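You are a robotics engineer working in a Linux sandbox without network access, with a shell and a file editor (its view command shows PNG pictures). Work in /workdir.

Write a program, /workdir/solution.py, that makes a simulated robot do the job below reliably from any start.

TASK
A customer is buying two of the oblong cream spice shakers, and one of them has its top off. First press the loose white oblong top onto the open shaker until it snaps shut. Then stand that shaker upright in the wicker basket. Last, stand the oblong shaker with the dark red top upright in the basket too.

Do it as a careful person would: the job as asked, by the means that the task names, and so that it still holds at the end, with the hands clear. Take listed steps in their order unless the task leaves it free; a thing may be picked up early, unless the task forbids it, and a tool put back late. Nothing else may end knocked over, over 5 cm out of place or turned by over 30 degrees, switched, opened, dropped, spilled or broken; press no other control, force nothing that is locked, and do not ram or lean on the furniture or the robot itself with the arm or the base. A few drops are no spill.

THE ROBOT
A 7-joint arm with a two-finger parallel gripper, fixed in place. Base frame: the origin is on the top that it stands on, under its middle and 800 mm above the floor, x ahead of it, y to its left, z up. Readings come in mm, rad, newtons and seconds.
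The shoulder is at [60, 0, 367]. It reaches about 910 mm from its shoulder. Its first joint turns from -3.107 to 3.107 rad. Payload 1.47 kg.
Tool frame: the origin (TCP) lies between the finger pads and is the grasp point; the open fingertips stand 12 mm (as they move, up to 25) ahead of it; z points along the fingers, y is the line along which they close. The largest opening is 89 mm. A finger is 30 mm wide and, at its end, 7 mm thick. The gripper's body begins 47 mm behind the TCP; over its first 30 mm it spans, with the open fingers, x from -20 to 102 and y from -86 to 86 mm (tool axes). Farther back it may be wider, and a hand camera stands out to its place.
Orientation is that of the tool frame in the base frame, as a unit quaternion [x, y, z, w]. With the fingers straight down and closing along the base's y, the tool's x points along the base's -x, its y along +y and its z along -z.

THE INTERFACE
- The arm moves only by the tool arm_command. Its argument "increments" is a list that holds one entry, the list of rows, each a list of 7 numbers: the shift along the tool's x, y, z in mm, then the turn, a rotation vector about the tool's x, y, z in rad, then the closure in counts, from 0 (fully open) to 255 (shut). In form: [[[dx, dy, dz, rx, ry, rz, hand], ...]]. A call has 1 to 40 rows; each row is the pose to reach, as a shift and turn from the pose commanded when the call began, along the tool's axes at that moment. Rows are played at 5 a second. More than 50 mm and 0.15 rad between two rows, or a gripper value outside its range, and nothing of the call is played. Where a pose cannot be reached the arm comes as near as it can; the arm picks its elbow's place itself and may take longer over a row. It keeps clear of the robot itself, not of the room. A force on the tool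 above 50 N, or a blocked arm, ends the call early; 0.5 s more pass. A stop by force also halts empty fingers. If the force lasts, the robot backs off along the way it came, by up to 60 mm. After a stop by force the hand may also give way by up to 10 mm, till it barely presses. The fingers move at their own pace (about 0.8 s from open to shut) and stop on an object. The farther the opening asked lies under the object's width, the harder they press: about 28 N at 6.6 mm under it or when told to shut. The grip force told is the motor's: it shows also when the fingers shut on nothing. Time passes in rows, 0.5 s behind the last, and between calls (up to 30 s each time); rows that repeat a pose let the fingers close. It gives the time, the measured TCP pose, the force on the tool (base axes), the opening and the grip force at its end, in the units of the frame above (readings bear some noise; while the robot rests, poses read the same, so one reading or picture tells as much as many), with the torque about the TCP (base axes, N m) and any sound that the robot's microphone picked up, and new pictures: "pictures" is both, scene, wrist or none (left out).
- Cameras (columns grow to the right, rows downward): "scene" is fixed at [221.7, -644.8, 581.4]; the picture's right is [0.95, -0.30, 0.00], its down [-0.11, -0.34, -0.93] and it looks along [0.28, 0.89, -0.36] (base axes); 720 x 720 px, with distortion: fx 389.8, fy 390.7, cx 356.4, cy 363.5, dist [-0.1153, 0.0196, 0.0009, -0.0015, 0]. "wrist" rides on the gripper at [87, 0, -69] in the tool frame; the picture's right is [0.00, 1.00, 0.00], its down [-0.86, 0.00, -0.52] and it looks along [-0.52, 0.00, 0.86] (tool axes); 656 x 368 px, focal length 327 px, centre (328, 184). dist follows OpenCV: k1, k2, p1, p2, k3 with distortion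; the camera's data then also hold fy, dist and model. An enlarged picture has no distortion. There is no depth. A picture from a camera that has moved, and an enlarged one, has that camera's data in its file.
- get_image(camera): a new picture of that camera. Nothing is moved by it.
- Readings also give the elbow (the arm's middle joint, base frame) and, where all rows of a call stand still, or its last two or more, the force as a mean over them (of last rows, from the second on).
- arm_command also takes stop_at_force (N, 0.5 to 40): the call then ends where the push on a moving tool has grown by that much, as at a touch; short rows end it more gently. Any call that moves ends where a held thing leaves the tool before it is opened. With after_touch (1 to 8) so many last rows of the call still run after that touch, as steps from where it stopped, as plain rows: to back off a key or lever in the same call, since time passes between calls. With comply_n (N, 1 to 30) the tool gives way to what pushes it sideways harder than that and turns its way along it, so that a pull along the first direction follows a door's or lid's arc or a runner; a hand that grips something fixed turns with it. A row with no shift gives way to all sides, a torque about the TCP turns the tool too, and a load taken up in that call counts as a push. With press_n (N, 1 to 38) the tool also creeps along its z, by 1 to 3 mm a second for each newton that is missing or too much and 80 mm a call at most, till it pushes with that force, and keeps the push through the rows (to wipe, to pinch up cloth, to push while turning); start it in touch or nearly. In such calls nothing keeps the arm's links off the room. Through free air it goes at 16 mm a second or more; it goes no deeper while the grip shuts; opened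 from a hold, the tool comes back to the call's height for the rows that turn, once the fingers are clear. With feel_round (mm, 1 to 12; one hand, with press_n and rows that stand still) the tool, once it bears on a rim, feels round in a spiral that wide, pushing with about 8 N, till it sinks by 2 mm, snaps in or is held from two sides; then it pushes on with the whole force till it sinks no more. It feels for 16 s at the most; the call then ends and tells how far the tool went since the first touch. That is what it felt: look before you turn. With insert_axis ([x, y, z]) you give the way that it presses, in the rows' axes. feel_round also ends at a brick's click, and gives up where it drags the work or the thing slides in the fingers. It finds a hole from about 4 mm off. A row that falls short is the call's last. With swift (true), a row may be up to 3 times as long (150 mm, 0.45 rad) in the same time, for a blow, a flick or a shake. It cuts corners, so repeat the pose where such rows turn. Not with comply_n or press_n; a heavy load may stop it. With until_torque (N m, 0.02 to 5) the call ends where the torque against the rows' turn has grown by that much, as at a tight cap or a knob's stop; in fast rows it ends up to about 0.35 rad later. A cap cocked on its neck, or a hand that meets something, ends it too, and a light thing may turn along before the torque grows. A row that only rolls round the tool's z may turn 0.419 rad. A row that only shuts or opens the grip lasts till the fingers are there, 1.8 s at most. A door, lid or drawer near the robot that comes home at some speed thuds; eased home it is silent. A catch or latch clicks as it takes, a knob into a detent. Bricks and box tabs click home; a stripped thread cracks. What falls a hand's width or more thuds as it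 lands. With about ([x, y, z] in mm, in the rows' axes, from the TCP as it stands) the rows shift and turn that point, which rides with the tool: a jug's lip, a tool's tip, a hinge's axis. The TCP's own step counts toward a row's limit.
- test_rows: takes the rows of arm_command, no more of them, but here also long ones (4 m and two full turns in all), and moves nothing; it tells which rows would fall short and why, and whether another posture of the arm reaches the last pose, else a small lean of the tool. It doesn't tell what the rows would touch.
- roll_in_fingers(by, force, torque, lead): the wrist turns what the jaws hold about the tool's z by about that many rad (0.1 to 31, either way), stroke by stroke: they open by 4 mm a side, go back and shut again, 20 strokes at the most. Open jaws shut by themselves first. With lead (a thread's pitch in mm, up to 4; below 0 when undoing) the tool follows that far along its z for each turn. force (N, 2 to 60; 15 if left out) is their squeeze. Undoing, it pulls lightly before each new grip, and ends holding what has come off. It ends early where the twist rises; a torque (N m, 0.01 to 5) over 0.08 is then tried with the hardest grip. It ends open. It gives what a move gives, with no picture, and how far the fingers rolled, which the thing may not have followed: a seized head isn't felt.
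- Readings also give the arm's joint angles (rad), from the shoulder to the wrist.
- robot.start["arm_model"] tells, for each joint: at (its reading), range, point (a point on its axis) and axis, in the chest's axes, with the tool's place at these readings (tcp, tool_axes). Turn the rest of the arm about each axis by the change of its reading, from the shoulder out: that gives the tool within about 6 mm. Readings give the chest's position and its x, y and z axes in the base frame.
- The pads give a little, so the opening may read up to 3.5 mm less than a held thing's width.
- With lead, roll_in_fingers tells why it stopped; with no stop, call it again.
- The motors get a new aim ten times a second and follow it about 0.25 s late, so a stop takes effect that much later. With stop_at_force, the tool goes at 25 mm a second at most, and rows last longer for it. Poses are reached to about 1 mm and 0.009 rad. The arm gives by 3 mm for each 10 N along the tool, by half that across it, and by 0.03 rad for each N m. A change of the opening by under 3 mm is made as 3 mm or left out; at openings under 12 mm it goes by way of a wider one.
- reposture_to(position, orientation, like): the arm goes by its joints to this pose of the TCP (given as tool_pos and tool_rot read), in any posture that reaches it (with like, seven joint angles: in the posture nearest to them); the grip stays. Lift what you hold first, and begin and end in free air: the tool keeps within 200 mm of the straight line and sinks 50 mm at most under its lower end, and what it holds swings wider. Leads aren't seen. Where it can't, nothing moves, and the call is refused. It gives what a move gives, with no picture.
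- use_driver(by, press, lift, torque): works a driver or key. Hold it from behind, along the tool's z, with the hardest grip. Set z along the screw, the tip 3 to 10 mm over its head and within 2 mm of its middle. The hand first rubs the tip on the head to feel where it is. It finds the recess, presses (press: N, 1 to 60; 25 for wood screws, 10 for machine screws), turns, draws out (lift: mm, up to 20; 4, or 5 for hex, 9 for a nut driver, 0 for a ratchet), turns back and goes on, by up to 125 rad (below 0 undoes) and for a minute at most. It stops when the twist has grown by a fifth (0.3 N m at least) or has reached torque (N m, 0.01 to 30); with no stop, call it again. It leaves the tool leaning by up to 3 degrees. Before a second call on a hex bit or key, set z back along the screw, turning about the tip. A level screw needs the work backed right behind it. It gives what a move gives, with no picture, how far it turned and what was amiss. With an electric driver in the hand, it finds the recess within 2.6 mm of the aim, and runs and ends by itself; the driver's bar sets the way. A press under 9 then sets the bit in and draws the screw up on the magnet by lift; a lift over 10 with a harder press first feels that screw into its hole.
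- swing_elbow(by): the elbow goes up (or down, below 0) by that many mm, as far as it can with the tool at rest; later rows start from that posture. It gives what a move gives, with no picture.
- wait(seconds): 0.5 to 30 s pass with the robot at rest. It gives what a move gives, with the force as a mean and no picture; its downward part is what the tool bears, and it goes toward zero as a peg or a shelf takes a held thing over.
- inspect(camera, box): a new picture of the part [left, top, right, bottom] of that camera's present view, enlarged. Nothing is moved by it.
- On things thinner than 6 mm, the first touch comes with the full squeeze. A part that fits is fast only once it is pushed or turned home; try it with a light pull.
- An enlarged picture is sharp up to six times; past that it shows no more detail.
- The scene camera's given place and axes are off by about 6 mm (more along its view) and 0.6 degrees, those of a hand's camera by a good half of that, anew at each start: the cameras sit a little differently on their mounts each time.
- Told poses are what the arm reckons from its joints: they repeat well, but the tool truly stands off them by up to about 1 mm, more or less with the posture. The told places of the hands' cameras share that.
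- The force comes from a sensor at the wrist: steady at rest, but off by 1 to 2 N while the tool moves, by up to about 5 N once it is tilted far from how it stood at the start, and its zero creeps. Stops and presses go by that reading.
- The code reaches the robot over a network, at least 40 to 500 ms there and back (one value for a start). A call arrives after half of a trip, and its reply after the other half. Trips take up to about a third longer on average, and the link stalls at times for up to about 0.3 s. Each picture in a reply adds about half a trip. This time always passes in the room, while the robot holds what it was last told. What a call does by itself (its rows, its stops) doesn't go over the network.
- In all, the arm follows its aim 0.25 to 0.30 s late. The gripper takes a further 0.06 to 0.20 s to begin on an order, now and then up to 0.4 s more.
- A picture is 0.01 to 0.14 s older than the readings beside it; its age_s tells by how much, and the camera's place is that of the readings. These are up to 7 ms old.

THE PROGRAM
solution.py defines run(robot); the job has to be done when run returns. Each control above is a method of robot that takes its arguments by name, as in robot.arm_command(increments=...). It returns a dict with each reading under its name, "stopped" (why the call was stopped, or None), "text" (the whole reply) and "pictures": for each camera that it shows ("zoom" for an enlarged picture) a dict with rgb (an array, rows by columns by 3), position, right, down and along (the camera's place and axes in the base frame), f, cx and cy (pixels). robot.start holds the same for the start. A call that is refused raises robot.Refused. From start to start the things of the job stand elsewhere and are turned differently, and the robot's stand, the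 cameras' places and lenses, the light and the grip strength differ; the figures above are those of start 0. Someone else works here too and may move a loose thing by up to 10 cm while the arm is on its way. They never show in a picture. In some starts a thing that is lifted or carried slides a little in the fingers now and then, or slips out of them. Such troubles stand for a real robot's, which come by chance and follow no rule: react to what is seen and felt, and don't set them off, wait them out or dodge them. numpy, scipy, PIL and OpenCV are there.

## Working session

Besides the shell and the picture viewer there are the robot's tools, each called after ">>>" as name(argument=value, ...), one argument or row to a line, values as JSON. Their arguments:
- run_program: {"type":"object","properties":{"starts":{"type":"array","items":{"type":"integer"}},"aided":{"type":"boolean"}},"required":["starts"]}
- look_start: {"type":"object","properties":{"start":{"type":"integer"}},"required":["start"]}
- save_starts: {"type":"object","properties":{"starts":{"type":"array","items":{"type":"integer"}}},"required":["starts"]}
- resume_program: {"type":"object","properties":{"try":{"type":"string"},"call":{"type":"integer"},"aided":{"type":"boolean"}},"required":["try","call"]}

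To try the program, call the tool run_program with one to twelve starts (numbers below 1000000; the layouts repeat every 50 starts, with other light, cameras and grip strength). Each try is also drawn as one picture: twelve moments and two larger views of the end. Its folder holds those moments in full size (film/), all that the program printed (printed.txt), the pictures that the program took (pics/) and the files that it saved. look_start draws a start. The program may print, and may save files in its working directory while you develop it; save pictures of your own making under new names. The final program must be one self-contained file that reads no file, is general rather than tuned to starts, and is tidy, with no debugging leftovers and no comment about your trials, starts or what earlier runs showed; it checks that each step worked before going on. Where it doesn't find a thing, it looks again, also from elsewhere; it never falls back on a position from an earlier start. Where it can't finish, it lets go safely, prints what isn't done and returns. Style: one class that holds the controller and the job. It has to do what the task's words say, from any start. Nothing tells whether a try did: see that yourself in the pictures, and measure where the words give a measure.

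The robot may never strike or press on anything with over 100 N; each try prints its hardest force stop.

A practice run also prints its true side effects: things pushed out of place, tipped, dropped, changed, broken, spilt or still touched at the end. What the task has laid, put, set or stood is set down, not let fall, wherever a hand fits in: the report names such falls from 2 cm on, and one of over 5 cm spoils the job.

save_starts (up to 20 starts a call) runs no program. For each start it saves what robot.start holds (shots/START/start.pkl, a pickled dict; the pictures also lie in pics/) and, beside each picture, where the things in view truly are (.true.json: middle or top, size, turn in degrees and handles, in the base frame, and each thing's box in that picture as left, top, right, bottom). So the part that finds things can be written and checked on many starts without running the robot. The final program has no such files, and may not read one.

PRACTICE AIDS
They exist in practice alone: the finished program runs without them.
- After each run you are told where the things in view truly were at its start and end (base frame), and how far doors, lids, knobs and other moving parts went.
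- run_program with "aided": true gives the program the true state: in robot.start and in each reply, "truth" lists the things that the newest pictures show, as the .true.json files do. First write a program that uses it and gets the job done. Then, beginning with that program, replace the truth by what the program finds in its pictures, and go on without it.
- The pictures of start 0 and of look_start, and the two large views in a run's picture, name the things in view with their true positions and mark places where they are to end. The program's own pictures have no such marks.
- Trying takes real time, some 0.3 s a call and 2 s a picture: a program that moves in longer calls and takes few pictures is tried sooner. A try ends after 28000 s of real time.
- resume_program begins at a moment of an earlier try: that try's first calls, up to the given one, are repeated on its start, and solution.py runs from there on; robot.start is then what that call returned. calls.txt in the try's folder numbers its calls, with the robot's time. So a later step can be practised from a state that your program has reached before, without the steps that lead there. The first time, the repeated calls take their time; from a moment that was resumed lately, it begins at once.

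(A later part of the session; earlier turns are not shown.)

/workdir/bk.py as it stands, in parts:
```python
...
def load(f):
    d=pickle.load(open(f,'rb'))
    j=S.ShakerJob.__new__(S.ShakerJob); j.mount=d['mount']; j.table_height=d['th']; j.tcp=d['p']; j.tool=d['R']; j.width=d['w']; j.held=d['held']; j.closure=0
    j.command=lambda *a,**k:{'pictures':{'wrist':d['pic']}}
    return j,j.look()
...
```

>>> run_program(
  starts=[1001,1005,1009,1013,1017,1021,1025,1029,1033,1037,1041,1045],
  aided=false,
)

```text
start 1001: the program ran to its end; ended at 530 s after 257 calls; force stops 0; side effects: none; picture: runs/054_start1001/film.png
truly, at the start (base frame, mm): paprika-labeled shaker middle [876.0, -88.0, 30.0], turned 89.0 degrees; wicker basket middle [476.0, -172.0, 41.0], turned 171.0 degrees; pepper-labeled shaker middle [220.0, -130.0, 30.0], turned -90.0 degrees; pepper-labeled shaker flap middle [220.0, -154.0, 65.0], turned to -0.0 degrees (shut 0.0, open 120.0); pepper-labeled shaker top middle [220.0, -130.0, 59.0], turned -90.0 degrees; coin middle [405.0, 10.0, 1.0], turned -20.0 degrees; coin middle [450.0, 10.0, 1.0], turned -90.0 degrees; scale power switch middle [548.0, 14.0, 22.0], slid to 0.0 (shut 0.0, open 8.0); sponge middle [310.0, 30.0, 16.0]; spray bottle trigger middle [264.0, 236.0, 225.0], turned to -0.0 degrees (shut 0.0, open 20.0); rubber stamp middle [410.0, 120.0, 39.0], turned 0.0 degrees
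truly, at the end (base frame, mm): paprika-labeled shaker middle [515.0, -179.0, 37.0], turned 81.0 degrees; wicker basket middle [476.0, -172.0, 41.0], turned 171.0 degrees; pepper-labeled shaker middle [433.0, -166.0, 37.0], turned -100.0 degrees; paprika-labeled shaker flap middle [512.0, -197.0, 72.0], turned to -0.0 degrees (shut 0.0, open 120.0); paprika-labeled shaker top middle [515.0, -179.0, 66.0], turned -99.0 degrees; pepper-labeled shaker flap middle [428.0, -189.0, 72.0], turned to -0.0 degrees (shut 0.0, open 120.0); pepper-labeled shaker top middle [433.0, -166.0, 66.0], turned -100.0 degrees; scale power switch middle [548.0, 14.0, 22.0], slid to 0.0 (shut 0.0, open 8.0); coin middle [450.0, 10.0, 1.0], turned -90.0 degrees; coin middle [405.0, 10.0, 1.0], turned -20.0 degrees; kitchen scale tare button middle [670.0, 14.0, 19.0], slid to -0.0 (shut 0.0, open 2.0); sponge middle [310.0, 30.0, 16.0]; rubber stamp middle [410.0, 120.0, 39.0], turned 0.0 degrees; kitchen scale middle [615.0, 100.0, 9.0], turned 0.0 degrees; marker cap middle [399.0, 189.0, 10.0], turned 8.0 degrees; spray bottle middle [270.0, 200.0, 135.0], turned -80.0 degrees
truly, parts that move: pepper-labeled shaker flap turns from 0 (shut) to 120 (open) degrees: -0 at the start, -0 to -0 on the way, -0 at the end; scale power switch slides from 0 (shut) to 8 (open) mm: 0 at the start, 0 to 0 on the way, 0 at the end; spray bottle trigger turns from 0 (shut) to 20 (open) degrees: -0 at the start, -0 to -0 on the way, -0 at the end; kitchen scale tare button slides from 0 (shut) to 2 (open) mm: -0 at the start, -0 to -0 on the way, -0 at the end; paprika-labeled shaker flap turns from 0 (shut) to 120 (open) degrees: -0 at the start, -0 to -0 on the way, -0 at the end; salt-labeled shaker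 flap turns from 0 (shut) to 120 (open) degrees: -0 at the start, -0 to -0 on the way, -0 at the end; dial turns from 0 (shut) to 355 (open) degrees: 0 at the start, 0 to 0 on the way, 0 at the end; cash box key turns from 0 (shut) to 90 (open) degrees: 0 at the start, 0 to 0 on the way, 0 at the end
Trouble: the white top slipped out of the fingers
Done.

start 1005: the program ran to its end; ended at 367 s after 211 calls; force stops 0; side effects: none; picture: runs/054_start1005/film.png
truly, at the start (base frame, mm): paprika-labeled shaker middle [836.0, 182.0, 30.0], turned 50.0 degrees; wicker basket middle [455.0, -14.0, 41.0], turned -9.0 degrees; pepper-labeled shaker middle [270.0, 20.0, 30.0], turned -90.0 degrees; spray bottle trigger middle [314.0, 386.0, 225.0], turned to -0.0 degrees (shut 0.0, open 20.0); pepper-labeled shaker top middle [270.0, 20.0, 59.0], turned -90.0 degrees; pepper-labeled shaker flap middle [270.0, -4.0, 65.0], turned to -0.0 degrees (shut 0.0, open 120.0); sponge middle [360.0, 180.0, 16.0]; spray bottle middle [320.0, 350.0, 135.0], turned -80.0 degrees; coin middle [455.0, 160.0, 1.0], turned -20.0 degrees; rubber stamp middle [460.0, 270.0, 39.0], turned 0.0 degrees; coin middle [500.0, 160.0, 1.0], turned -90.0 degrees; marker cap middle [449.0, 339.0, 10.0], turned 8.0 degrees; scale power switch middle [598.0, 164.0, 22.0], slid to 0.0 (shut 0.0, open 8.0); ink pad middle [190.0, 310.0, 7.0], turned -90.0 degrees; marker pen middle [442.0, 390.0, 9.0], turned 8.0 degrees
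truly, at the end (base frame, mm): paprika-labeled shaker middle [496.0, -25.0, 37.0], turned 79.0 degrees; wicker basket middle [455.0, -14.0, 41.0], turned -9.0 degrees; pepper-labeled shaker middle [412.0, -8.0, 37.0], turned -101.0 degrees; paprika-labeled shaker flap middle [499.0, -7.0, 72.0], turned to -0.0 degrees (shut 0.0, open 120.0); paprika-labeled shaker top middle [496.0, -25.0, 66.0], turned 79.0 degrees; pepper-labeled shaker flap middle [408.0, -31.0, 72.0], turned to -0.0 degrees (shut 0.0, open 120.0); pepper-labeled shaker top middle [412.0, -8.0, 66.0], turned -101.0 degrees; coin middle [500.0, 160.0, 1.0], turned -90.0 degrees; coin middle [455.0, 160.0, 1.0], turned -20.0 degrees; scale power switch middle [598.0, 164.0, 22.0], slid to 0.0 (shut 0.0, open 8.0); sponge middle [360.0, 180.0, 16.0]; rubber stamp middle [460.0, 270.0, 39.0], turned 0.0 degrees; kitchen scale tare button middle [720.0, 164.0, 19.0], slid to -0.0 (shut 0.0, open 2.0); kitchen scale middle [665.0, 250.0, 9.0], turned 0.0 degrees; marker cap middle [449.0, 339.0, 10.0], turned 8.0 degrees; spray bottle middle [320.0, 350.0, 135.0], turned -80.0 degrees
truly, parts that move: spray bottle trigger turns from 0 (shut) to 20 (open) degrees: -0 at the start, -0 to -0 on the way, -0 at the end; pepper-labeled shaker flap turns from 0 (shut) to 120 (open) degrees: -0 at the start, -0 to -0 on the way, -0 at the end; scale power switch slides from 0 (shut) to 8 (open) mm: 0 at the start, 0 to 0 on the way, 0 at the end; paprika-labeled shaker flap turns from 0 (shut) to 120 (open) degrees: -0 at the start, -0 to -0 on the way, -0 at the end; salt-labeled shaker flap turns from 0 (shut) to 120 (open) degrees: -0 at the start, -0 to -0 on the way, -0 at the end; kitchen scale tare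 button slides from 0 (shut) to 2 (open) mm: -0 at the start, -0 to -0 on the way, -0 at the end; cash box key turns from 0 (shut) to 90 (open) degrees: 0 at the start, 0 to 0 on the way, 0 at the end; dial turns from 0 (shut) to 355 (open) degrees: 0 at the start, 0 to 0 on the way, 0 at the end
Done.

start 1009: the program ran to its end; ended at 330 s after 200 calls; force stops 0; side effects: none; picture: runs/054_start1009/film.png
truly, at the start (base frame, mm): paprika-labeled shaker middle [770.0, -130.0, 30.0], turned -165.0 degrees; wicker basket middle [500.0, 0.0, 41.0], turned 0.0 degrees; pepper-labeled shaker middle [270.0, 20.0, 30.0], turned -90.0 degrees; spray bottle trigger middle [314.0, 386.0, 225.0], turned to -0.0 degrees (shut 0.0, open 20.0); pepper-labeled shaker top middle [270.0, 20.0, 59.0], turned -90.0 degrees; pepper-labeled shaker flap middle [270.0, -4.0, 65.0], turned to -0.0 degrees (shut 0.0, open 120.0); sponge middle [360.0, 180.0, 16.0]; coin middle [455.0, 160.0, 1.0], turned -20.0 degrees; spray bottle middle [320.0, 350.0, 135.0], turned -80.0 degrees; coin middle [500.0, 160.0, 1.0], turned -90.0 degrees; rubber stamp middle [460.0, 270.0, 39.0], turned 0.0 degrees; scale power switch middle [598.0, 164.0, 22.0], slid to 0.0 (shut 0.0, open 8.0)
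truly, at the end (base frame, mm): paprika-labeled shaker middle [541.0, -3.0, 37.0], turned -92.0 degrees; wicker basket middle [500.0, 0.0, 41.0], turned 0.0 degrees; pepper-labeled shaker middle [458.0, 0.0, 37.0], turned -91.0 degrees; paprika-labeled shaker flap middle [540.0, -21.0, 72.0], turned to -0.0 degrees (shut 0.0, open 120.0); pepper-labeled shaker flap middle [457.0, -24.0, 72.0], turned to -0.0 degrees (shut 0.0, open 120.0); paprika-labeled shaker top middle [541.0, -3.0, 66.0], turned -93.0 degrees; pepper-labeled shaker top middle [458.0, 0.0, 66.0], turned -91.0 degrees; coin middle [500.0, 160.0, 1.0], turned -90.0 degrees; coin middle [455.0, 160.0, 1.0], turned -20.0 degrees; scale power switch middle [598.0, 164.0, 22.0], slid to 0.0 (shut 0.0, open 8.0); sponge middle [360.0, 180.0, 16.0]; rubber stamp middle [460.0, 270.0, 39.0], turned 0.0 degrees; kitchen scale tare button middle [720.0, 164.0, 19.0], slid to -0.0 (shut 0.0, open 2.0); kitchen scale middle [665.0, 250.0, 9.0], turned 0.0 degrees; marker cap middle [449.0, 339.0, 10.0], turned 8.0 degrees; spray bottle middle [320.0, 350.0, 135.0], turned -80.0 degrees
truly, parts that move: spray bottle trigger turns from 0 (shut) to 20 (open) degrees: -0 at the start, -0 to -0 on the way, -0 at the end; pepper-labeled shaker flap turns from 0 (shut) to 120 (open) degrees: -0 at the start, -0 to -0 on the way, -0 at the end; scale power switch slides from 0 (shut) to 8 (open) mm: 0 at the start, 0 to 0 on the way, 0 at the end; paprika-labeled shaker flap turns from 0 (shut) to 120 (open) degrees: -0 at the start, -0 to -0 on the way, -0 at the end; salt-labeled shaker flap turns from 0 (shut) to 120 (open) degrees: -0 at the start, -0 to -0 on the way, -0 at the end; kitchen scale tare button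 slides from 0 (shut) to 2 (open) mm: -0 at the start, -0 to -0 on the way, -0 at the end; cash box key turns from 0 (shut) to 90 (open) degrees: 0 at the start, 0 to 0 on the way, 0 at the end; dial turns from 0 (shut) to 355 (open) degrees: 0 at the start, 0 to 0 on the way, 0 at the end
Done.

start 1013: the program ran to its end; ended at 351 s after 212 calls; force stops 0; side effects: none; picture: runs/054_start1013/film.png
truly, at the start (base frame, mm): paprika-labeled shaker middle [803.0, 156.0, 30.0], turned -122.0 degrees; wicker basket middle [568.0, -7.0, 41.0], turned 9.0 degrees; pepper-labeled shaker middle [270.0, 20.0, 30.0], turned -90.0 degrees; pepper-labeled shaker flap middle [270.0, -4.0, 65.0], turned to -0.0 degrees (shut 0.0, open 120.0); pepper-labeled shaker top middle [270.0, 20.0, 59.0], turned -90.0 degrees
truly, at the end (base frame, mm): paprika-labeled shaker middle [609.0, -2.0, 37.0], turned 96.0 degrees; wicker basket middle [568.0, -7.0, 41.0], turned 9.0 degrees; pepper-labeled shaker middle [525.0, -11.0, 37.0], turned 97.0 degrees; paprika-labeled shaker flap middle [611.0, -20.0, 72.0], turned to -0.0 degrees (shut 0.0, open 120.0); pepper-labeled shaker flap middle [522.0, 12.0, 72.0], turned to -0.0 degrees (shut 0.0, open 120.0); paprika-labeled shaker top middle [609.0, -2.0, 66.0], turned -83.0 degrees; pepper-labeled shaker top middle [525.0, -11.0, 66.0], turned 97.0 degrees; scale power switch middle [598.0, 164.0, 22.0], slid to 0.0 (shut 0.0, open 8.0); coin middle [500.0, 160.0, 1.0], turned -90.0 degrees; coin middle [455.0, 160.0, 1.0], turned -20.0 degrees; kitchen scale tare button middle [720.0, 164.0, 19.0], slid to -0.0 (shut 0.0, open 2.0); kitchen scale middle [665.0, 250.0, 9.0], turned 0.0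 degrees; sponge middle [360.0, 180.0, 16.0]; rubber stamp middle [460.0, 270.0, 39.0], turned 0.0 degrees; marker cap middle [449.0, 339.0, 10.0], turned 8.0 degrees; salt-labeled shaker flap middle [916.0, 170.0, 65.0], turned to -0.0 degrees (shut 0.0, open 120.0)
truly, parts that move: pepper-labeled shaker flap turns from 0 (shut) to 120 (open) degrees: -0 at the start, -0 to -0 on the way, -0 at the end; scale power switch slides from 0 (shut) to 8 (open) mm: 0 at the start, 0 to 0 on the way, 0 at the end; paprika-labeled shaker flap turns from 0 (shut) to 120 (open) degrees: -0 at the start, -0 to -0 on the way, -0 at the end; salt-labeled shaker flap turns from 0 (shut) to 120 (open) degrees: -0 at the start, -0 to -0 on the way, -0 at the end; kitchen scale tare button slides from 0 (shut) to 2 (open) mm: -0 at the start, -0 to -0 on the way, -0 at the end; spray bottle trigger turns from 0 (shut) to 20 (open) degrees: -0 at the start, -0 to -0 on the way, -0 at the end; cash box key turns from 0 (shut) to 90 (open) degrees: 0 at the start, 0 to 0 on the way, 0 at the end; dial turns from 0 (shut) to 355 (open) degrees: 0 at the start, 0 to 0 on the way, 0 at the end
Done.

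start 1017: the program ran to its end; ended at 275 s after 167 calls; force stops 0; side effects: none; picture: runs/054_start1017/film.png
truly, at the start (base frame, mm): paprika-labeled shaker middle [759.0, -74.0, 30.0], turned -124.0 degrees; wicker basket middle [500.0, 0.0, 41.0], turned 0.0 degrees; pepper-labeled shaker middle [270.0, 20.0, 30.0], turned -90.0 degrees; spray bottle trigger middle [314.0, 386.0, 225.0], turned to -0.0 degrees (shut 0.0, open 20.0); spray bottle middle [320.0, 350.0, 135.0], turned -80.0 degrees; rubber stamp middle [460.0, 270.0, 39.0], turned 0.0 degrees; sponge middle [360.0, 180.0, 16.0]; coin middle [455.0, 160.0, 1.0], turned -20.0 degrees; coin middle [500.0, 160.0, 1.0], turned -90.0 degrees; marker cap middle [449.0, 339.0, 10.0], turned 8.0 degrees; scale power switch middle [598.0, 164.0, 22.0], slid to 0.0 (shut 0.0, open 8.0); pepper-labeled shaker top middle [270.0, 20.0, 59.0], turned -90.0 degrees; pepper-labeled shaker flap middle [270.0, -4.0, 65.0], turned to -0.0 degrees (shut 0.0, open 120.0); marker pen middle [442.0, 390.0, 9.0], turned 8.0 degrees
truly, at the end (base frame, mm): paprika-labeled shaker middle [541.0, -2.0, 37.0], turned -90.0 degrees; wicker basket middle [500.0, 0.0, 41.0], turned 0.0 degrees; pepper-labeled shaker middle [458.0, 0.0, 37.0], turned -90.0 degrees; paprika-labeled shaker flap middle [541.0, -21.0, 72.0], turned to -0.0 degrees (shut 0.0, open 120.0); pepper-labeled shaker flap middle [458.0, -24.0, 72.0], turned to -0.0 degrees (shut 0.0, open 120.0); paprika-labeled shaker top middle [541.0, -2.0, 66.0], turned -90.0 degrees; pepper-labeled shaker top middle [458.0, 0.0, 66.0], turned -90.0 degrees; coin middle [500.0, 160.0, 1.0], turned -90.0 degrees; coin middle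 [455.0, 160.0, 1.0], turned -20.0 degrees; scale power switch middle [598.0, 164.0, 22.0], slid to 0.0 (shut 0.0, open 8.0); sponge middle [360.0, 180.0, 16.0]; rubber stamp middle [460.0, 270.0, 39.0], turned 0.0 degrees; kitchen scale tare button middle [720.0, 164.0, 19.0], slid to -0.0 (shut 0.0, open 2.0); kitchen scale middle [665.0, 250.0, 9.0], turned 0.0 degrees; marker cap middle [449.0, 339.0, 10.0], turned 8.0 degrees; spray bottle middle [320.0, 350.0, 135.0], turned -80.0 degrees
truly, parts that move: spray bottle trigger turns from 0 (shut) to 20 (open) degrees: -0 at the start, -0 to -0 on the way, -0 at the end; scale power switch slides from 0 (shut) to 8 (open) mm: 0 at the start, 0 to 0 on the way, 0 at the end; pepper-labeled shaker flap turns from 0 (shut) to 120 (open) degrees: -0 at the start, -0 to -0 on the way, -0 at the end; paprika-labeled shaker flap turns from 0 (shut) to 120 (open) degrees: -0 at the start, -0 to -0 on the way, -0 at the end; salt-labeled shaker flap turns from 0 (shut) to 120 (open) degrees: -0 at the start, -0 to -0 on the way, -0 at the end; kitchen scale tare button slides from 0 (shut) to 2 (open) mm: -0 at the start, -0 to -0 on the way, -0 at the end; cash box key turns from 0 (shut) to 90 (open) degrees: 0 at the start, 0 to 0 on the way, 0 at the end; dial turns from 0 (shut) to 355 (open) degrees: 0 at the start, 0 to 0 on the way, 0 at the end
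Done.

start 1021: the program ran to its end; ended at 290 s after 187 calls; force stops 0; side effects: none; picture: runs/054_start1021/film.png
truly, at the start (base frame, mm): paprika-labeled shaker middle [678.0, -123.0, 30.0], turned -139.0 degrees; wicker basket middle [459.0, -26.0, 41.0], turned -95.0 degrees; pepper-labeled shaker middle [270.0, 20.0, 30.0], turned -90.0 degrees; spray bottle middle [320.0, 350.0, 135.0], turned -80.0 degrees; rubber stamp middle [460.0, 270.0, 39.0], turned 0.0 degrees; sponge middle [360.0, 180.0, 16.0]; marker cap middle [449.0, 339.0, 10.0], turned 8.0 degrees; coin middle [455.0, 160.0, 1.0], turned -20.0 degrees; coin middle [500.0, 160.0, 1.0], turned -90.0 degrees; pepper-labeled shaker top middle [270.0, 20.0, 59.0], turned -90.0 degrees; marker pen middle [442.0, 390.0, 9.0], turned 8.0 degrees; scale power switch middle [598.0, 164.0, 22.0], slid to 0.0 (shut 0.0, open 8.0); pepper-labeled shaker flap middle [270.0, -4.0, 65.0], turned to -0.0 degrees (shut 0.0, open 120.0); ink pad middle [190.0, 310.0, 7.0], turned -90.0 degrees; kitchen scale middle [665.0, 250.0, 9.0], turned 0.0 degrees; paper bag middle [250.0, 570.0, 98.0]
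truly, at the end (base frame, mm): paprika-labeled shaker middle [454.0, -68.0, 37.0], turned 175.0 degrees; wicker basket middle [459.0, -26.0, 41.0], turned -95.0 degrees; pepper-labeled shaker middle [461.0, 14.0, 37.0], turned 176.0 degrees; paprika-labeled shaker flap middle [435.0, -66.0, 72.0], turned to -0.0 degrees (shut 0.0, open 120.0); paprika-labeled shaker top middle [454.0, -68.0, 66.0], turned 175.0 degrees; pepper-labeled shaker flap middle [437.0, 16.0, 72.0], turned to -0.0 degrees (shut 0.0, open 120.0); pepper-labeled shaker top middle [461.0, 14.0, 66.0], turned 176.0 degrees; coin middle [455.0, 160.0, 1.0], turned -20.0 degrees; coin middle [500.0, 160.0, 1.0], turned -90.0 degrees; scale power switch middle [598.0, 164.0, 22.0], slid to 0.0 (shut 0.0, open 8.0); sponge middle [360.0, 180.0, 16.0]; rubber stamp middle [460.0, 270.0, 39.0], turned 0.0 degrees; kitchen scale tare button middle [720.0, 164.0, 19.0], slid to -0.0 (shut 0.0, open 2.0); kitchen scale middle [665.0, 250.0, 9.0], turned 0.0 degrees
truly, parts that move: scale power switch slides from 0 (shut) to 8 (open) mm: 0 at the start, 0 to 0 on the way, 0 at the end; pepper-labeled shaker flap turns from 0 (shut) to 120 (open) degrees: -0 at the start, -0 to -0 on the way, -0 at the end; paprika-labeled shaker flap turns from 0 (shut) to 120 (open) degrees: -0 at the start, -0 to -0 on the way, -0 at the end; salt-labeled shaker flap turns from 0 (shut) to 120 (open) degrees: -0 at the start, -0 to -0 on the way, -0 at the end; kitchen scale tare button slides from 0 (shut) to 2 (open) mm: -0 at the start, -0 to -0 on the way, -0 at the end; cash box key turns from 0 (shut) to 90 (open) degrees: 0 at the start, 0 to 0 on the way, 0 at the end; dial turns from 0 (shut) to 355 (open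) degrees: 0 at the start, 0 to 0 on the way, 0 at the end; cash box lid turns from 0 (shut) to 105 (open) degrees: -0 at the start, -0 to -0 on the way, -0 at the end
Done.

start 1025: the program ran to its end; ended at 281 s after 179 calls; force stops 0; side effects: none; picture: runs/054_start1025/film.png
truly, at the start (base frame, mm): paprika-labeled shaker middle [757.0, -40.0, 30.0], turned -68.0 degrees; wicker basket middle [501.0, -41.0, 41.0], turned 178.0 degrees; pepper-labeled shaker middle [270.0, 20.0, 30.0], turned -90.0 degrees; spray bottle middle [320.0, 350.0, 135.0], turned -80.0 degrees; rubber stamp middle [460.0, 270.0, 39.0], turned 0.0 degrees; sponge middle [360.0, 180.0, 16.0]; coin middle [455.0, 160.0, 1.0], turned -20.0 degrees; coin middle [500.0, 160.0, 1.0], turned -90.0 degrees; pepper-labeled shaker top middle [270.0, 20.0, 59.0], turned -90.0 degrees; marker cap middle [449.0, 339.0, 10.0], turned 8.0 degrees; scale power switch middle [598.0, 164.0, 22.0], slid to 0.0 (shut 0.0, open 8.0); pepper-labeled shaker flap middle [270.0, -4.0, 65.0], turned to -0.0 degrees (shut 0.0, open 120.0); marker pen middle [442.0, 390.0, 9.0], turned 8.0 degrees; kitchen scale middle [665.0, 250.0, 9.0], turned 0.0 degrees; ink pad middle [190.0, 310.0, 7.0], turned -90.0 degrees
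truly, at the end (base frame, mm): paprika-labeled shaker middle [541.0, -44.0, 37.0], turned -93.0 degrees; wicker basket middle [501.0, -41.0, 41.0], turned 178.0 degrees; pepper-labeled shaker middle [457.0, -39.0, 37.0], turned 86.0 degrees; paprika-labeled shaker flap middle [542.0, -26.0, 72.0], turned to -0.0 degrees (shut 0.0, open 120.0); pepper-labeled shaker flap middle [459.0, -16.0, 72.0], turned to -0.0 degrees (shut 0.0, open 120.0); paprika-labeled shaker top middle [541.0, -44.0, 66.0], turned 86.0 degrees; pepper-labeled shaker top middle [457.0, -39.0, 66.0], turned 86.0 degrees; coin middle [500.0, 160.0, 1.0], turned -90.0 degrees; coin middle [455.0, 160.0, 1.0], turned -20.0 degrees; scale power switch middle [598.0, 164.0, 22.0], slid to 0.0 (shut 0.0, open 8.0); sponge middle [360.0, 180.0, 16.0]; kitchen scale tare button middle [720.0, 164.0, 19.0], slid to -0.0 (shut 0.0, open 2.0); rubber stamp middle [460.0, 270.0, 39.0], turned 0.0 degrees; kitchen scale middle [665.0, 250.0, 9.0], turned 0.0 degrees; spray bottle middle [320.0, 350.0, 135.0], turned -80.0 degrees
truly, parts that move: scale power switch slides from 0 (shut) to 8 (open) mm: 0 at the start, 0 to 0 on the way, 0 at the end; pepper-labeled shaker flap turns from 0 (shut) to 120 (open) degrees: -0 at the start, -0 to -0 on the way, -0 at the end; paprika-labeled shaker flap turns from 0 (shut) to 120 (open) degrees: -0 at the start, -0 to -0 on the way, -0 at the end; salt-labeled shaker flap turns from 0 (shut) to 120 (open) degrees: -0 at the start, -0 to -0 on the way, -0 at the end; kitchen scale tare button slides from 0 (shut) to 2 (open) mm: -0 at the start, -0 to -0 on the way, -0 at the end; cash box key turns from 0 (shut) to 90 (open) degrees: 0 at the start, 0 to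 0 on the way, 0 at the end; dial turns from 0 (shut) to 355 (open) degrees: 0 at the start, 0 to 0 on the way, 0 at the end; cash box lid turns from 0 (shut) to 105 (open) degrees: -0 at the start, -0 to -0 on the way, -0 at the end
Done.

start 1029: the program ran to its end; ended at 337 s after 205 calls; force stops 0; side effects: none; picture: runs/054_start1029/film.png
truly, at the start (base frame, mm): paprika-labeled shaker middle [878.0, -97.0, 30.0], turned -25.0 degrees; wicker basket middle [477.0, 1.0, 41.0], turned -178.0 degrees; pepper-labeled shaker middle [270.0, 20.0, 30.0], turned -90.0 degrees; spray bottle trigger middle [314.0, 386.0, 225.0], turned to -0.0 degrees (shut 0.0, open 20.0); spray bottle middle [320.0, 350.0, 135.0], turned -80.0 degrees; rubber stamp middle [460.0, 270.0, 39.0], turned 0.0 degrees; marker cap middle [449.0, 339.0, 10.0], turned 8.0 degrees; marker pen middle [442.0, 390.0, 9.0], turned 8.0 degrees; paper bag middle [250.0, 570.0, 98.0]; sponge middle [360.0, 180.0, 16.0]; cash box lid middle [630.0, 547.0, 76.0], turned to -0.0 degrees (shut 0.0, open 105.0); cash box key middle [630.0, 457.0, 37.0], turned to 0.0 degrees (shut 0.0, open 90.0); ink pad middle [190.0, 310.0, 7.0], turned -90.0 degrees; coin middle [455.0, 160.0, 1.0], turned -20.0 degrees; price card middle [195.0, 435.0, 0.0], turned 0.0 degrees; coin middle [500.0, 160.0, 1.0], turned -90.0 degrees
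truly, at the end (base frame, mm): paprika-labeled shaker middle [515.0, 2.0, 37.0], turned -87.0 degrees; wicker basket middle [477.0, 1.0, 41.0], turned -178.0 degrees; pepper-labeled shaker middle [431.0, -2.0, 37.0], turned 92.0 degrees; paprika-labeled shaker flap middle [515.0, 21.0, 72.0], turned to -0.0 degrees (shut 0.0, open 120.0); paprika-labeled shaker top middle [515.0, 2.0, 66.0], turned 92.0 degrees; pepper-labeled shaker flap middle [430.0, 22.0, 72.0], turned to -0.0 degrees (shut 0.0, open 120.0); pepper-labeled shaker top middle [431.0, -2.0, 66.0], turned 92.0 degrees; coin middle [500.0, 160.0, 1.0], turned -90.0 degrees; coin middle [455.0, 160.0, 1.0], turned -20.0 degrees; scale power switch middle [598.0, 164.0, 22.0], slid to 0.0 (shut 0.0, open 8.0); sponge middle [360.0, 180.0, 16.0]; rubber stamp middle [460.0, 270.0, 39.0], turned 0.0 degrees; kitchen scale tare button middle [720.0, 164.0, 19.0], slid to -0.0 (shut 0.0, open 2.0); kitchen scale middle [665.0, 250.0, 9.0], turned 0.0 degrees; marker cap middle [449.0, 339.0, 10.0], turned 8.0 degrees; spray bottle middle [320.0, 350.0, 135.0], turned -80.0 degrees
truly, parts that move: spray bottle trigger turns from 0 (shut) to 20 (open) degrees: -0 at the start, -0 to -0 on the way, -0 at the end; cash box lid turns from 0 (shut) to 105 (open) degrees: -0 at the start, -0 to -0 on the way, -0 at the end; cash box key turns from 0 (shut) to 90 (open) degrees: 0 at the start, 0 to 0 on the way, 0 at the end; pepper-labeled shaker flap turns from 0 (shut) to 120 (open) degrees: -0 at the start, -0 to -0 on the way, -0 at the end; scale power switch slides from 0 (shut) to 8 (open) mm: 0 at the start, 0 to 0 on the way, 0 at the end; paprika-labeled shaker flap turns from 0 (shut) to 120 (open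) degrees: -0 at the start, -0 to -0 on the way, -0 at the end; salt-labeled shaker flap turns from 0 (shut) to 120 (open) degrees: -0 at the start, -0 to -0 on the way, -0 at the end; kitchen scale tare button slides from 0 (shut) to 2 (open) mm: -0 at the start, -0 to -0 on the way, -0 at the end
Done.

start 1033: the program ran to its end; ended at 336 s after 179 calls; force stops 0; side effects: none; picture: runs/054_start1033/film.png
truly, at the start (base frame, mm): paprika-labeled shaker middle [676.0, 45.0, 30.0], turned 96.0 degrees; wicker basket middle [482.0, -58.0, 41.0], turned 4.0 degrees; pepper-labeled shaker middle [270.0, 20.0, 30.0], turned -90.0 degrees; pepper-labeled shaker flap middle [270.0, -4.0, 65.0], turned to -0.0 degrees (shut 0.0, open 120.0)
truly, at the end (base frame, mm): paprika-labeled shaker middle [522.0, -58.0, 37.0], turned 92.0 degrees; wicker basket middle [482.0, -58.0, 41.0], turned 4.0 degrees; pepper-labeled shaker middle [438.0, -62.0, 37.0], turned 93.0 degrees; paprika-labeled shaker flap middle [522.0, -39.0, 72.0], turned to -0.0 degrees (shut 0.0, open 120.0); paprika-labeled shaker top middle [522.0, -58.0, 66.0], turned 92.0 degrees; pepper-labeled shaker flap middle [437.0, -39.0, 72.0], turned to -0.0 degrees (shut 0.0, open 120.0); pepper-labeled shaker top middle [438.0, -62.0, 66.0], turned 93.0 degrees; coin middle [500.0, 160.0, 1.0], turned -90.0 degrees; scale power switch middle [598.0, 164.0, 22.0], slid to 0.0 (shut 0.0, open 8.0); coin middle [455.0, 160.0, 1.0], turned -20.0 degrees; sponge middle [360.0, 180.0, 16.0]; kitchen scale tare button middle [720.0, 164.0, 19.0], slid to -0.0 (shut 0.0, open 2.0); rubber stamp middle [460.0, 270.0, 39.0], turned 0.0 degrees; kitchen scale middle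 [665.0, 250.0, 9.0], turned 0.0 degrees; marker cap middle [449.0, 339.0, 10.0], turned 8.0 degrees
truly, parts that move: pepper-labeled shaker flap turns from 0 (shut) to 120 (open) degrees: -0 at the start, -0 to -0 on the way, -0 at the end; scale power switch slides from 0 (shut) to 8 (open) mm: 0 at the start, 0 to 0 on the way, 0 at the end; paprika-labeled shaker flap turns from 0 (shut) to 120 (open) degrees: -0 at the start, -0 to -0 on the way, -0 at the end; salt-labeled shaker flap turns from 0 (shut) to 120 (open) degrees: -0 at the start, -0 to -0 on the way, -0 at the end; kitchen scale tare button slides from 0 (shut) to 2 (open) mm: -0 at the start, -0 to -0 on the way, -0 at the end; spray bottle trigger turns from 0 (shut) to 20 (open) degrees: -0 at the start, -0 to -0 on the way, -0 at the end; cash box key turns from 0 (shut) to 90 (open) degrees: 0 at the start, 0 to 0 on the way, 0 at the end; dial turns from 0 (shut) to 355 (open) degrees: 0 at the start, 0 to 0 on the way, 0 at the end
Done.

start 1037: the program ran to its end; ended at 303 s after 175 calls; force stops 0; side effects: none; picture: runs/054_start1037/film.png
truly, at the start (base frame, mm): paprika-labeled shaker middle [686.0, 0.0, 30.0], turned -172.0 degrees; wicker basket middle [476.0, -28.0, 41.0], turned 168.0 degrees; pepper-labeled shaker middle [270.0, 20.0, 30.0], turned -90.0 degrees; pepper-labeled shaker flap middle [270.0, -4.0, 65.0], turned to -0.0 degrees (shut 0.0, open 120.0); pepper-labeled shaker top middle [270.0, 20.0, 59.0], turned -90.0 degrees; sponge middle [360.0, 180.0, 16.0]; coin middle [455.0, 160.0, 1.0], turned -20.0 degrees; coin middle [500.0, 160.0, 1.0], turned -90.0 degrees; spray bottle middle [320.0, 350.0, 135.0], turned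 -80.0 degrees; rubber stamp middle [460.0, 270.0, 39.0], turned 0.0 degrees; scale power switch middle [598.0, 164.0, 22.0], slid to 0.0 (shut 0.0, open 8.0)
truly, at the end (base frame, mm): paprika-labeled shaker middle [515.0, -39.0, 37.0], turned -104.0 degrees; wicker basket middle [476.0, -28.0, 41.0], turned 168.0 degrees; pepper-labeled shaker middle [432.0, -18.0, 37.0], turned -104.0 degrees; paprika-labeled shaker flap middle [519.0, -21.0, 72.0], turned to -0.0 degrees (shut 0.0, open 120.0); paprika-labeled shaker top middle [515.0, -39.0, 66.0], turned 76.0 degrees; pepper-labeled shaker flap middle [426.0, -41.0, 72.0], turned to -0.0 degrees (shut 0.0, open 120.0); pepper-labeled shaker top middle [432.0, -18.0, 66.0], turned -104.0 degrees; coin middle [500.0, 160.0, 1.0], turned -90.0 degrees; coin middle [455.0, 160.0, 1.0], turned -20.0 degrees; scale power switch middle [598.0, 164.0, 22.0], slid to 0.0 (shut 0.0, open 8.0); sponge middle [360.0, 180.0, 16.0]; kitchen scale tare button middle [720.0, 164.0, 19.0], slid to -0.0 (shut 0.0, open 2.0); rubber stamp middle [460.0, 270.0, 39.0], turned 0.0 degrees; kitchen scale middle [665.0, 250.0, 9.0], turned 0.0 degrees; spray bottle middle [320.0, 350.0, 135.0], turned -80.0 degrees
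truly, parts that move: pepper-labeled shaker flap turns from 0 (shut) to 120 (open) degrees: -0 at the start, -0 to -0 on the way, -0 at the end; scale power switch slides from 0 (shut) to 8 (open) mm: 0 at the start, 0 to 0 on the way, 0 at the end; paprika-labeled shaker flap turns from 0 (shut) to 120 (open) degrees: -0 at the start, -0 to -0 on the way, -0 at the end; salt-labeled shaker flap turns from 0 (shut) to 120 (open) degrees: -0 at the start, -0 to -0 on the way, -0 at the end; kitchen scale tare button slides from 0 (shut) to 2 (open) mm: -0 at the start, -0 to -0 on the way, -0 at the end; cash box key turns from 0 (shut) to 90 (open) degrees: 0 at the start, 0 to 0 on the way, 0 at the end; dial turns from 0 (shut) to 355 (open) degrees: 0 at the start, 0 to 0 on the way, 0 at the end; cash box lid turns from 0 (shut) to 105 (open) degrees: -0 at the start, -0 to -0 on the way, -0 at the end
Done.

start 1041: the program ran to its end; ended at 513 s after 248 calls; force stops 0; side effects: none; picture: runs/054_start1041/film.png
truly, at the start (base frame, mm): paprika-labeled shaker middle [872.0, -110.0, 30.0], turned 86.0 degrees; wicker basket middle [476.0, -191.0, 41.0], turned 4.0 degrees; pepper-labeled shaker middle [220.0, -130.0, 30.0], turned -90.0 degrees; spray bottle trigger middle [264.0, 236.0, 225.0], turned to -0.0 degrees (shut 0.0, open 20.0); rubber stamp middle [410.0, 120.0, 39.0], turned 0.0 degrees; scale power switch middle [548.0, 14.0, 22.0], slid to 0.0 (shut 0.0, open 8.0); coin middle [450.0, 10.0, 1.0], turned -90.0 degrees; spray bottle middle [270.0, 200.0, 135.0], turned -80.0 degrees; coin middle [405.0, 10.0, 1.0], turned -20.0 degrees; marker cap middle [399.0, 189.0, 10.0], turned 8.0 degrees; kitchen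 scale middle [615.0, 100.0, 9.0], turned 0.0 degrees; sponge middle [310.0, 30.0, 16.0]; marker pen middle [392.0, 240.0, 9.0], turned 8.0 degrees; kitchen scale tare button middle [670.0, 14.0, 19.0], slid to -0.0 (shut 0.0, open 2.0); cash box key middle [580.0, 307.0, 37.0], turned to 0.0 degrees (shut 0.0, open 90.0); cash box lid middle [580.0, 397.0, 76.0], turned to -0.0 degrees (shut 0.0, open 105.0)
truly, at the end (base frame, mm): paprika-labeled shaker middle [516.0, -189.0, 37.0], turned 93.0 degrees; wicker basket middle [476.0, -191.0, 41.0], turned 4.0 degrees; pepper-labeled shaker middle [434.0, -195.0, 37.0], turned -86.0 degrees; paprika-labeled shaker flap middle [517.0, -208.0, 72.0], turned to -0.0 degrees (shut 0.0, open 120.0); paprika-labeled shaker top middle [516.0, -189.0, 66.0], turned -87.0 degrees; pepper-labeled shaker top middle [434.0, -195.0, 66.0], turned -86.0 degrees; pepper-labeled shaker flap middle [435.0, -219.0, 72.0], turned to -0.0 degrees (shut 0.0, open 120.0); scale power switch middle [548.0, 14.0, 22.0], slid to 0.0 (shut 0.0, open 8.0); coin middle [450.0, 10.0, 1.0], turned -90.0 degrees; coin middle [405.0, 10.0, 1.0], turned -20.0 degrees; kitchen scale tare button middle [670.0, 14.0, 19.0], slid to -0.0 (shut 0.0, open 2.0); sponge middle [310.0, 30.0, 16.0]; rubber stamp middle [410.0, 120.0, 39.0], turned 0.0 degrees; kitchen scale middle [615.0, 100.0, 9.0], turned 0.0 degrees; marker cap middle [399.0, 189.0, 10.0], turned 8.0 degrees; spray bottle middle [270.0, 200.0, 135.0], turned -80.0 degrees
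truly, parts that move: spray bottle trigger turns from 0 (shut) to 20 (open) degrees: -0 at the start, -0 to -0 on the way, -0 at the end; scale power switch slides from 0 (shut) to 8 (open) mm: 0 at the start, 0 to 0 on the way, 0 at the end; kitchen scale tare button slides from 0 (shut) to 2 (open) mm: -0 at the start, -0 to -0 on the way, -0 at the end; cash box key turns from 0 (shut) to 90 (open) degrees: 0 at the start, 0 to 0 on the way, 0 at the end; cash box lid turns from 0 (shut) to 105 (open) degrees: -0 at the start, -0 to -0 on the way, -0 at the end; pepper-labeled shaker flap turns from 0 (shut) to 120 (open) degrees: -0 at the start, -0 to -0 on the way, -0 at the end; paprika-labeled shaker flap turns from 0 (shut) to 120 (open) degrees: -0 at the start, -0 to -0 on the way, -0 at the end; salt-labeled shaker flap turns from 0 (shut) to 120 (open) degrees: -0 at the start, -0 to -0 on the way, -0 at the end
Trouble: missed the open shaker
Trouble: the white top slipped out of the fingers
Done.

start 1045: the program ran to its end; ended at 287 s after 173 calls; force stops 0; side effects: none; picture: runs/054_start1045/film.png
truly, at the start (base frame, mm): paprika-labeled shaker middle [742.0, -10.0, 30.0], turned -157.0 degrees; wicker basket middle [500.0, 0.0, 41.0], turned 0.0 degrees; pepper-labeled shaker middle [270.0, 20.0, 30.0], turned -90.0 degrees; pepper-labeled shaker flap middle [270.0, -4.0, 65.0], turned to -0.0 degrees (shut 0.0, open 120.0); pepper-labeled shaker top middle [270.0, 20.0, 59.0], turned -90.0 degrees
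truly, at the end (base frame, mm): paprika-labeled shaker middle [541.0, -1.0, 37.0], turned -90.0 degrees; wicker basket middle [500.0, 0.0, 41.0], turned 0.0 degrees; pepper-labeled shaker middle [456.0, -2.0, 37.0], turned -90.0 degrees; paprika-labeled shaker flap middle [541.0, -19.0, 72.0], turned to -0.0 degrees (shut 0.0, open 120.0); pepper-labeled shaker flap middle [456.0, -26.0, 72.0], turned to -0.0 degrees (shut 0.0, open 120.0); paprika-labeled shaker top middle [541.0, -1.0, 66.0], turned -90.0 degrees; pepper-labeled shaker top middle [456.0, -2.0, 66.0], turned -90.0 degrees; coin middle [500.0, 160.0, 1.0], turned -90.0 degrees; coin middle [455.0, 160.0, 1.0], turned -20.0 degrees; scale power switch middle [598.0, 164.0, 22.0], slid to 0.0 (shut 0.0, open 8.0); sponge middle [360.0, 180.0, 16.0]; rubber stamp middle [460.0, 270.0, 39.0], turned 0.0 degrees; kitchen scale tare button middle [720.0, 164.0, 19.0], slid to -0.0 (shut 0.0, open 2.0); kitchen scale middle [665.0, 250.0, 9.0], turned 0.0 degrees; marker cap middle [449.0, 339.0, 10.0], turned 8.0 degrees; spray bottle middle [320.0, 350.0, 135.0], turned -80.0 degrees
truly, parts that move: pepper-labeled shaker flap turns from 0 (shut) to 120 (open) degrees: -0 at the start, -0 to -0 on the way, -0 at the end; scale power switch slides from 0 (shut) to 8 (open) mm: 0 at the start, 0 to 0 on the way, 0 at the end; paprika-labeled shaker flap turns from 0 (shut) to 120 (open) degrees: -0 at the start, -0 to -0 on the way, -0 at the end; salt-labeled shaker flap turns from 0 (shut) to 120 (open) degrees: -0 at the start, -0 to -0 on the way, -0 at the end; kitchen scale tare button slides from 0 (shut) to 2 (open) mm: -0 at the start, -0 to -0 on the way, -0 at the end; spray bottle trigger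 turns from 0 (shut) to 20 (open) degrees: -0 at the start, -0 to -0 on the way, -0 at the end; cash box key turns from 0 (shut) to 90 (open) degrees: 0 at the start, 0 to 0 on the way, 0 at the end; dial turns from 0 (shut) to 355 (open) degrees: 0 at the start, 0 to 0 on the way, 0 at the end
Done.
```

```bash
cd /workdir && cmp solution.py runs/054_start1045/solution.py && echo same && python3 - <<'E'
import glob,cv2,json,numpy as np
ims=[]
for s in range(1001,1046,4):
    f=sorted(glob.glob(f'runs/054_start{s}/pics/*wrist.png'))[-1]
    im=cv2.resize(cv2.imread(f),(410,230)); cv2.putText(im,str(s),(5,25),0,0.8,(0,255,255),2); ims.append(im)
cv2.imwrite('ends2.png',np.vstack([np.hstack(ims[i:i+3]) for i in range(0,12,3)]))
ims=[]
for s in (1041,1001):
    fs=sorted(glob.glob(f'runs/054_start{s}/pics/*wrist.png'))[1:]
    low=[f for f in fs if (p:=json.load(open(f.replace('.png','.json')))['position'])[2]<300 and p[0]>640][:(18 if s==1041 else 12)]
    for f in low:
        im=cv2.resize(cv2.imread(f),(260,146)); cv2.putText(im,f'{s}:{f[-13:-10]}',(3,15),0,0.5,(0,255,255),1); ims.append(im)
while len(ims)%6: ims.append(np.zeros_like(ims[0]))
cv2.imwrite('tr2.png',np.vstack([np.hstack(ims[i:i+6]) for i in range(0,len(ims),6)]))
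E
```

```text
same
```

View /workdir/ends2.png

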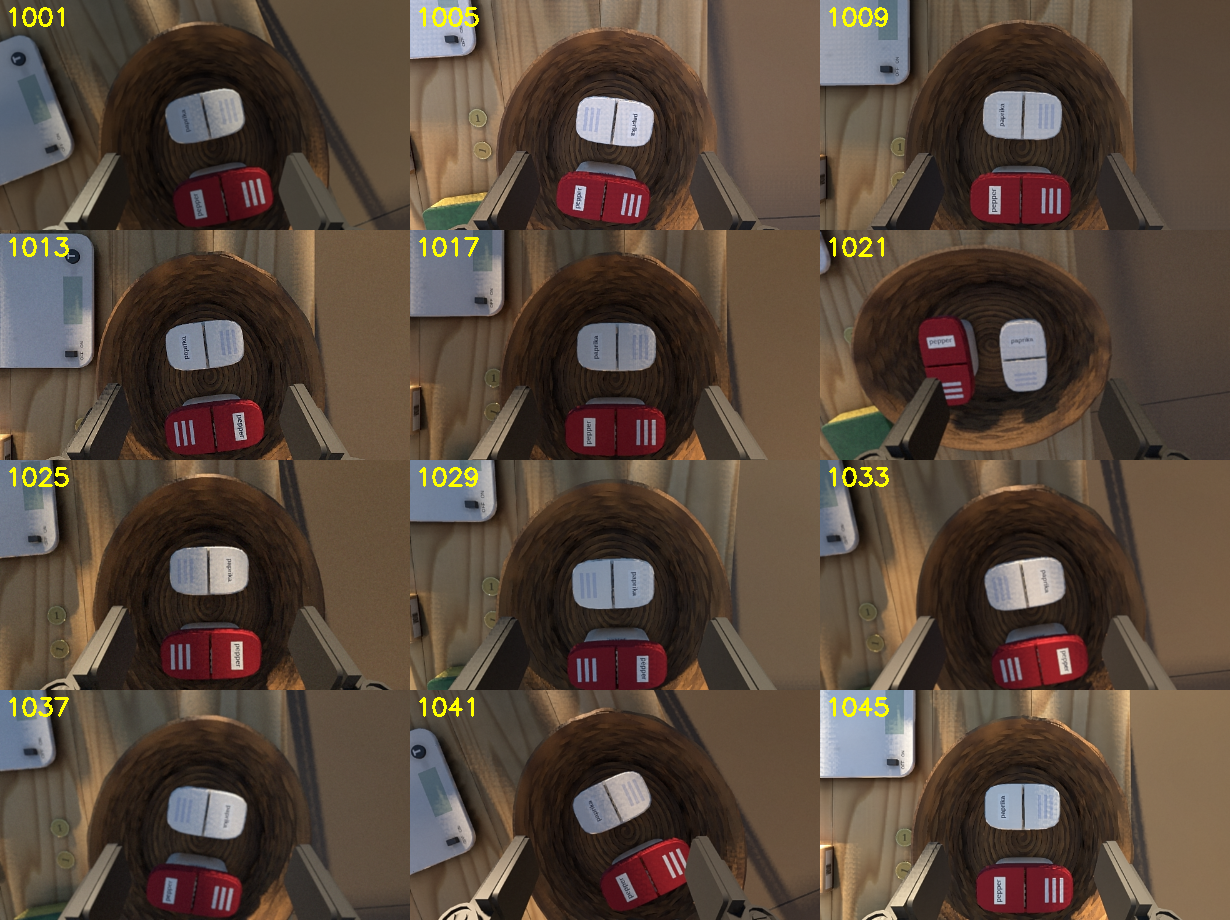

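View /workdir/tr2.png

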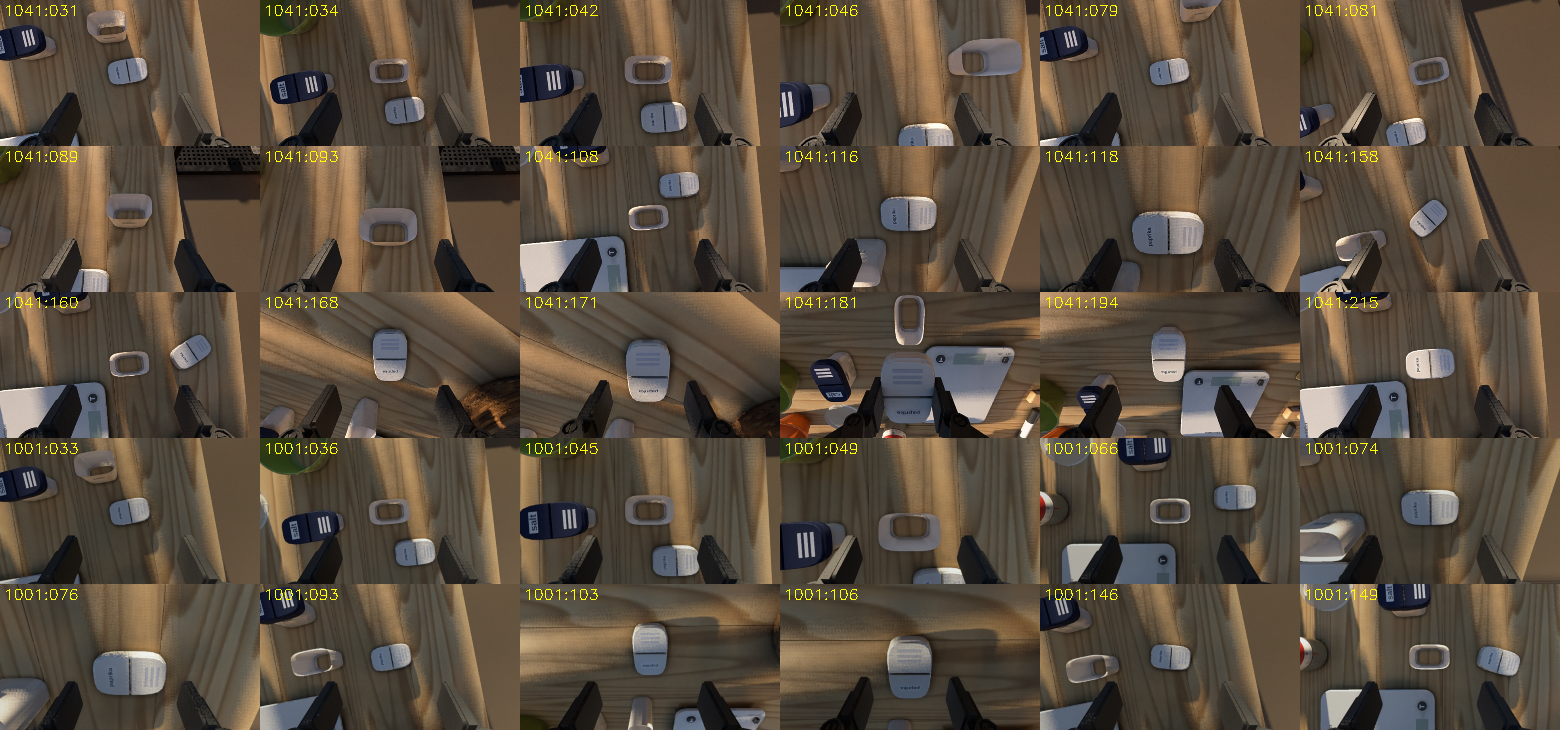

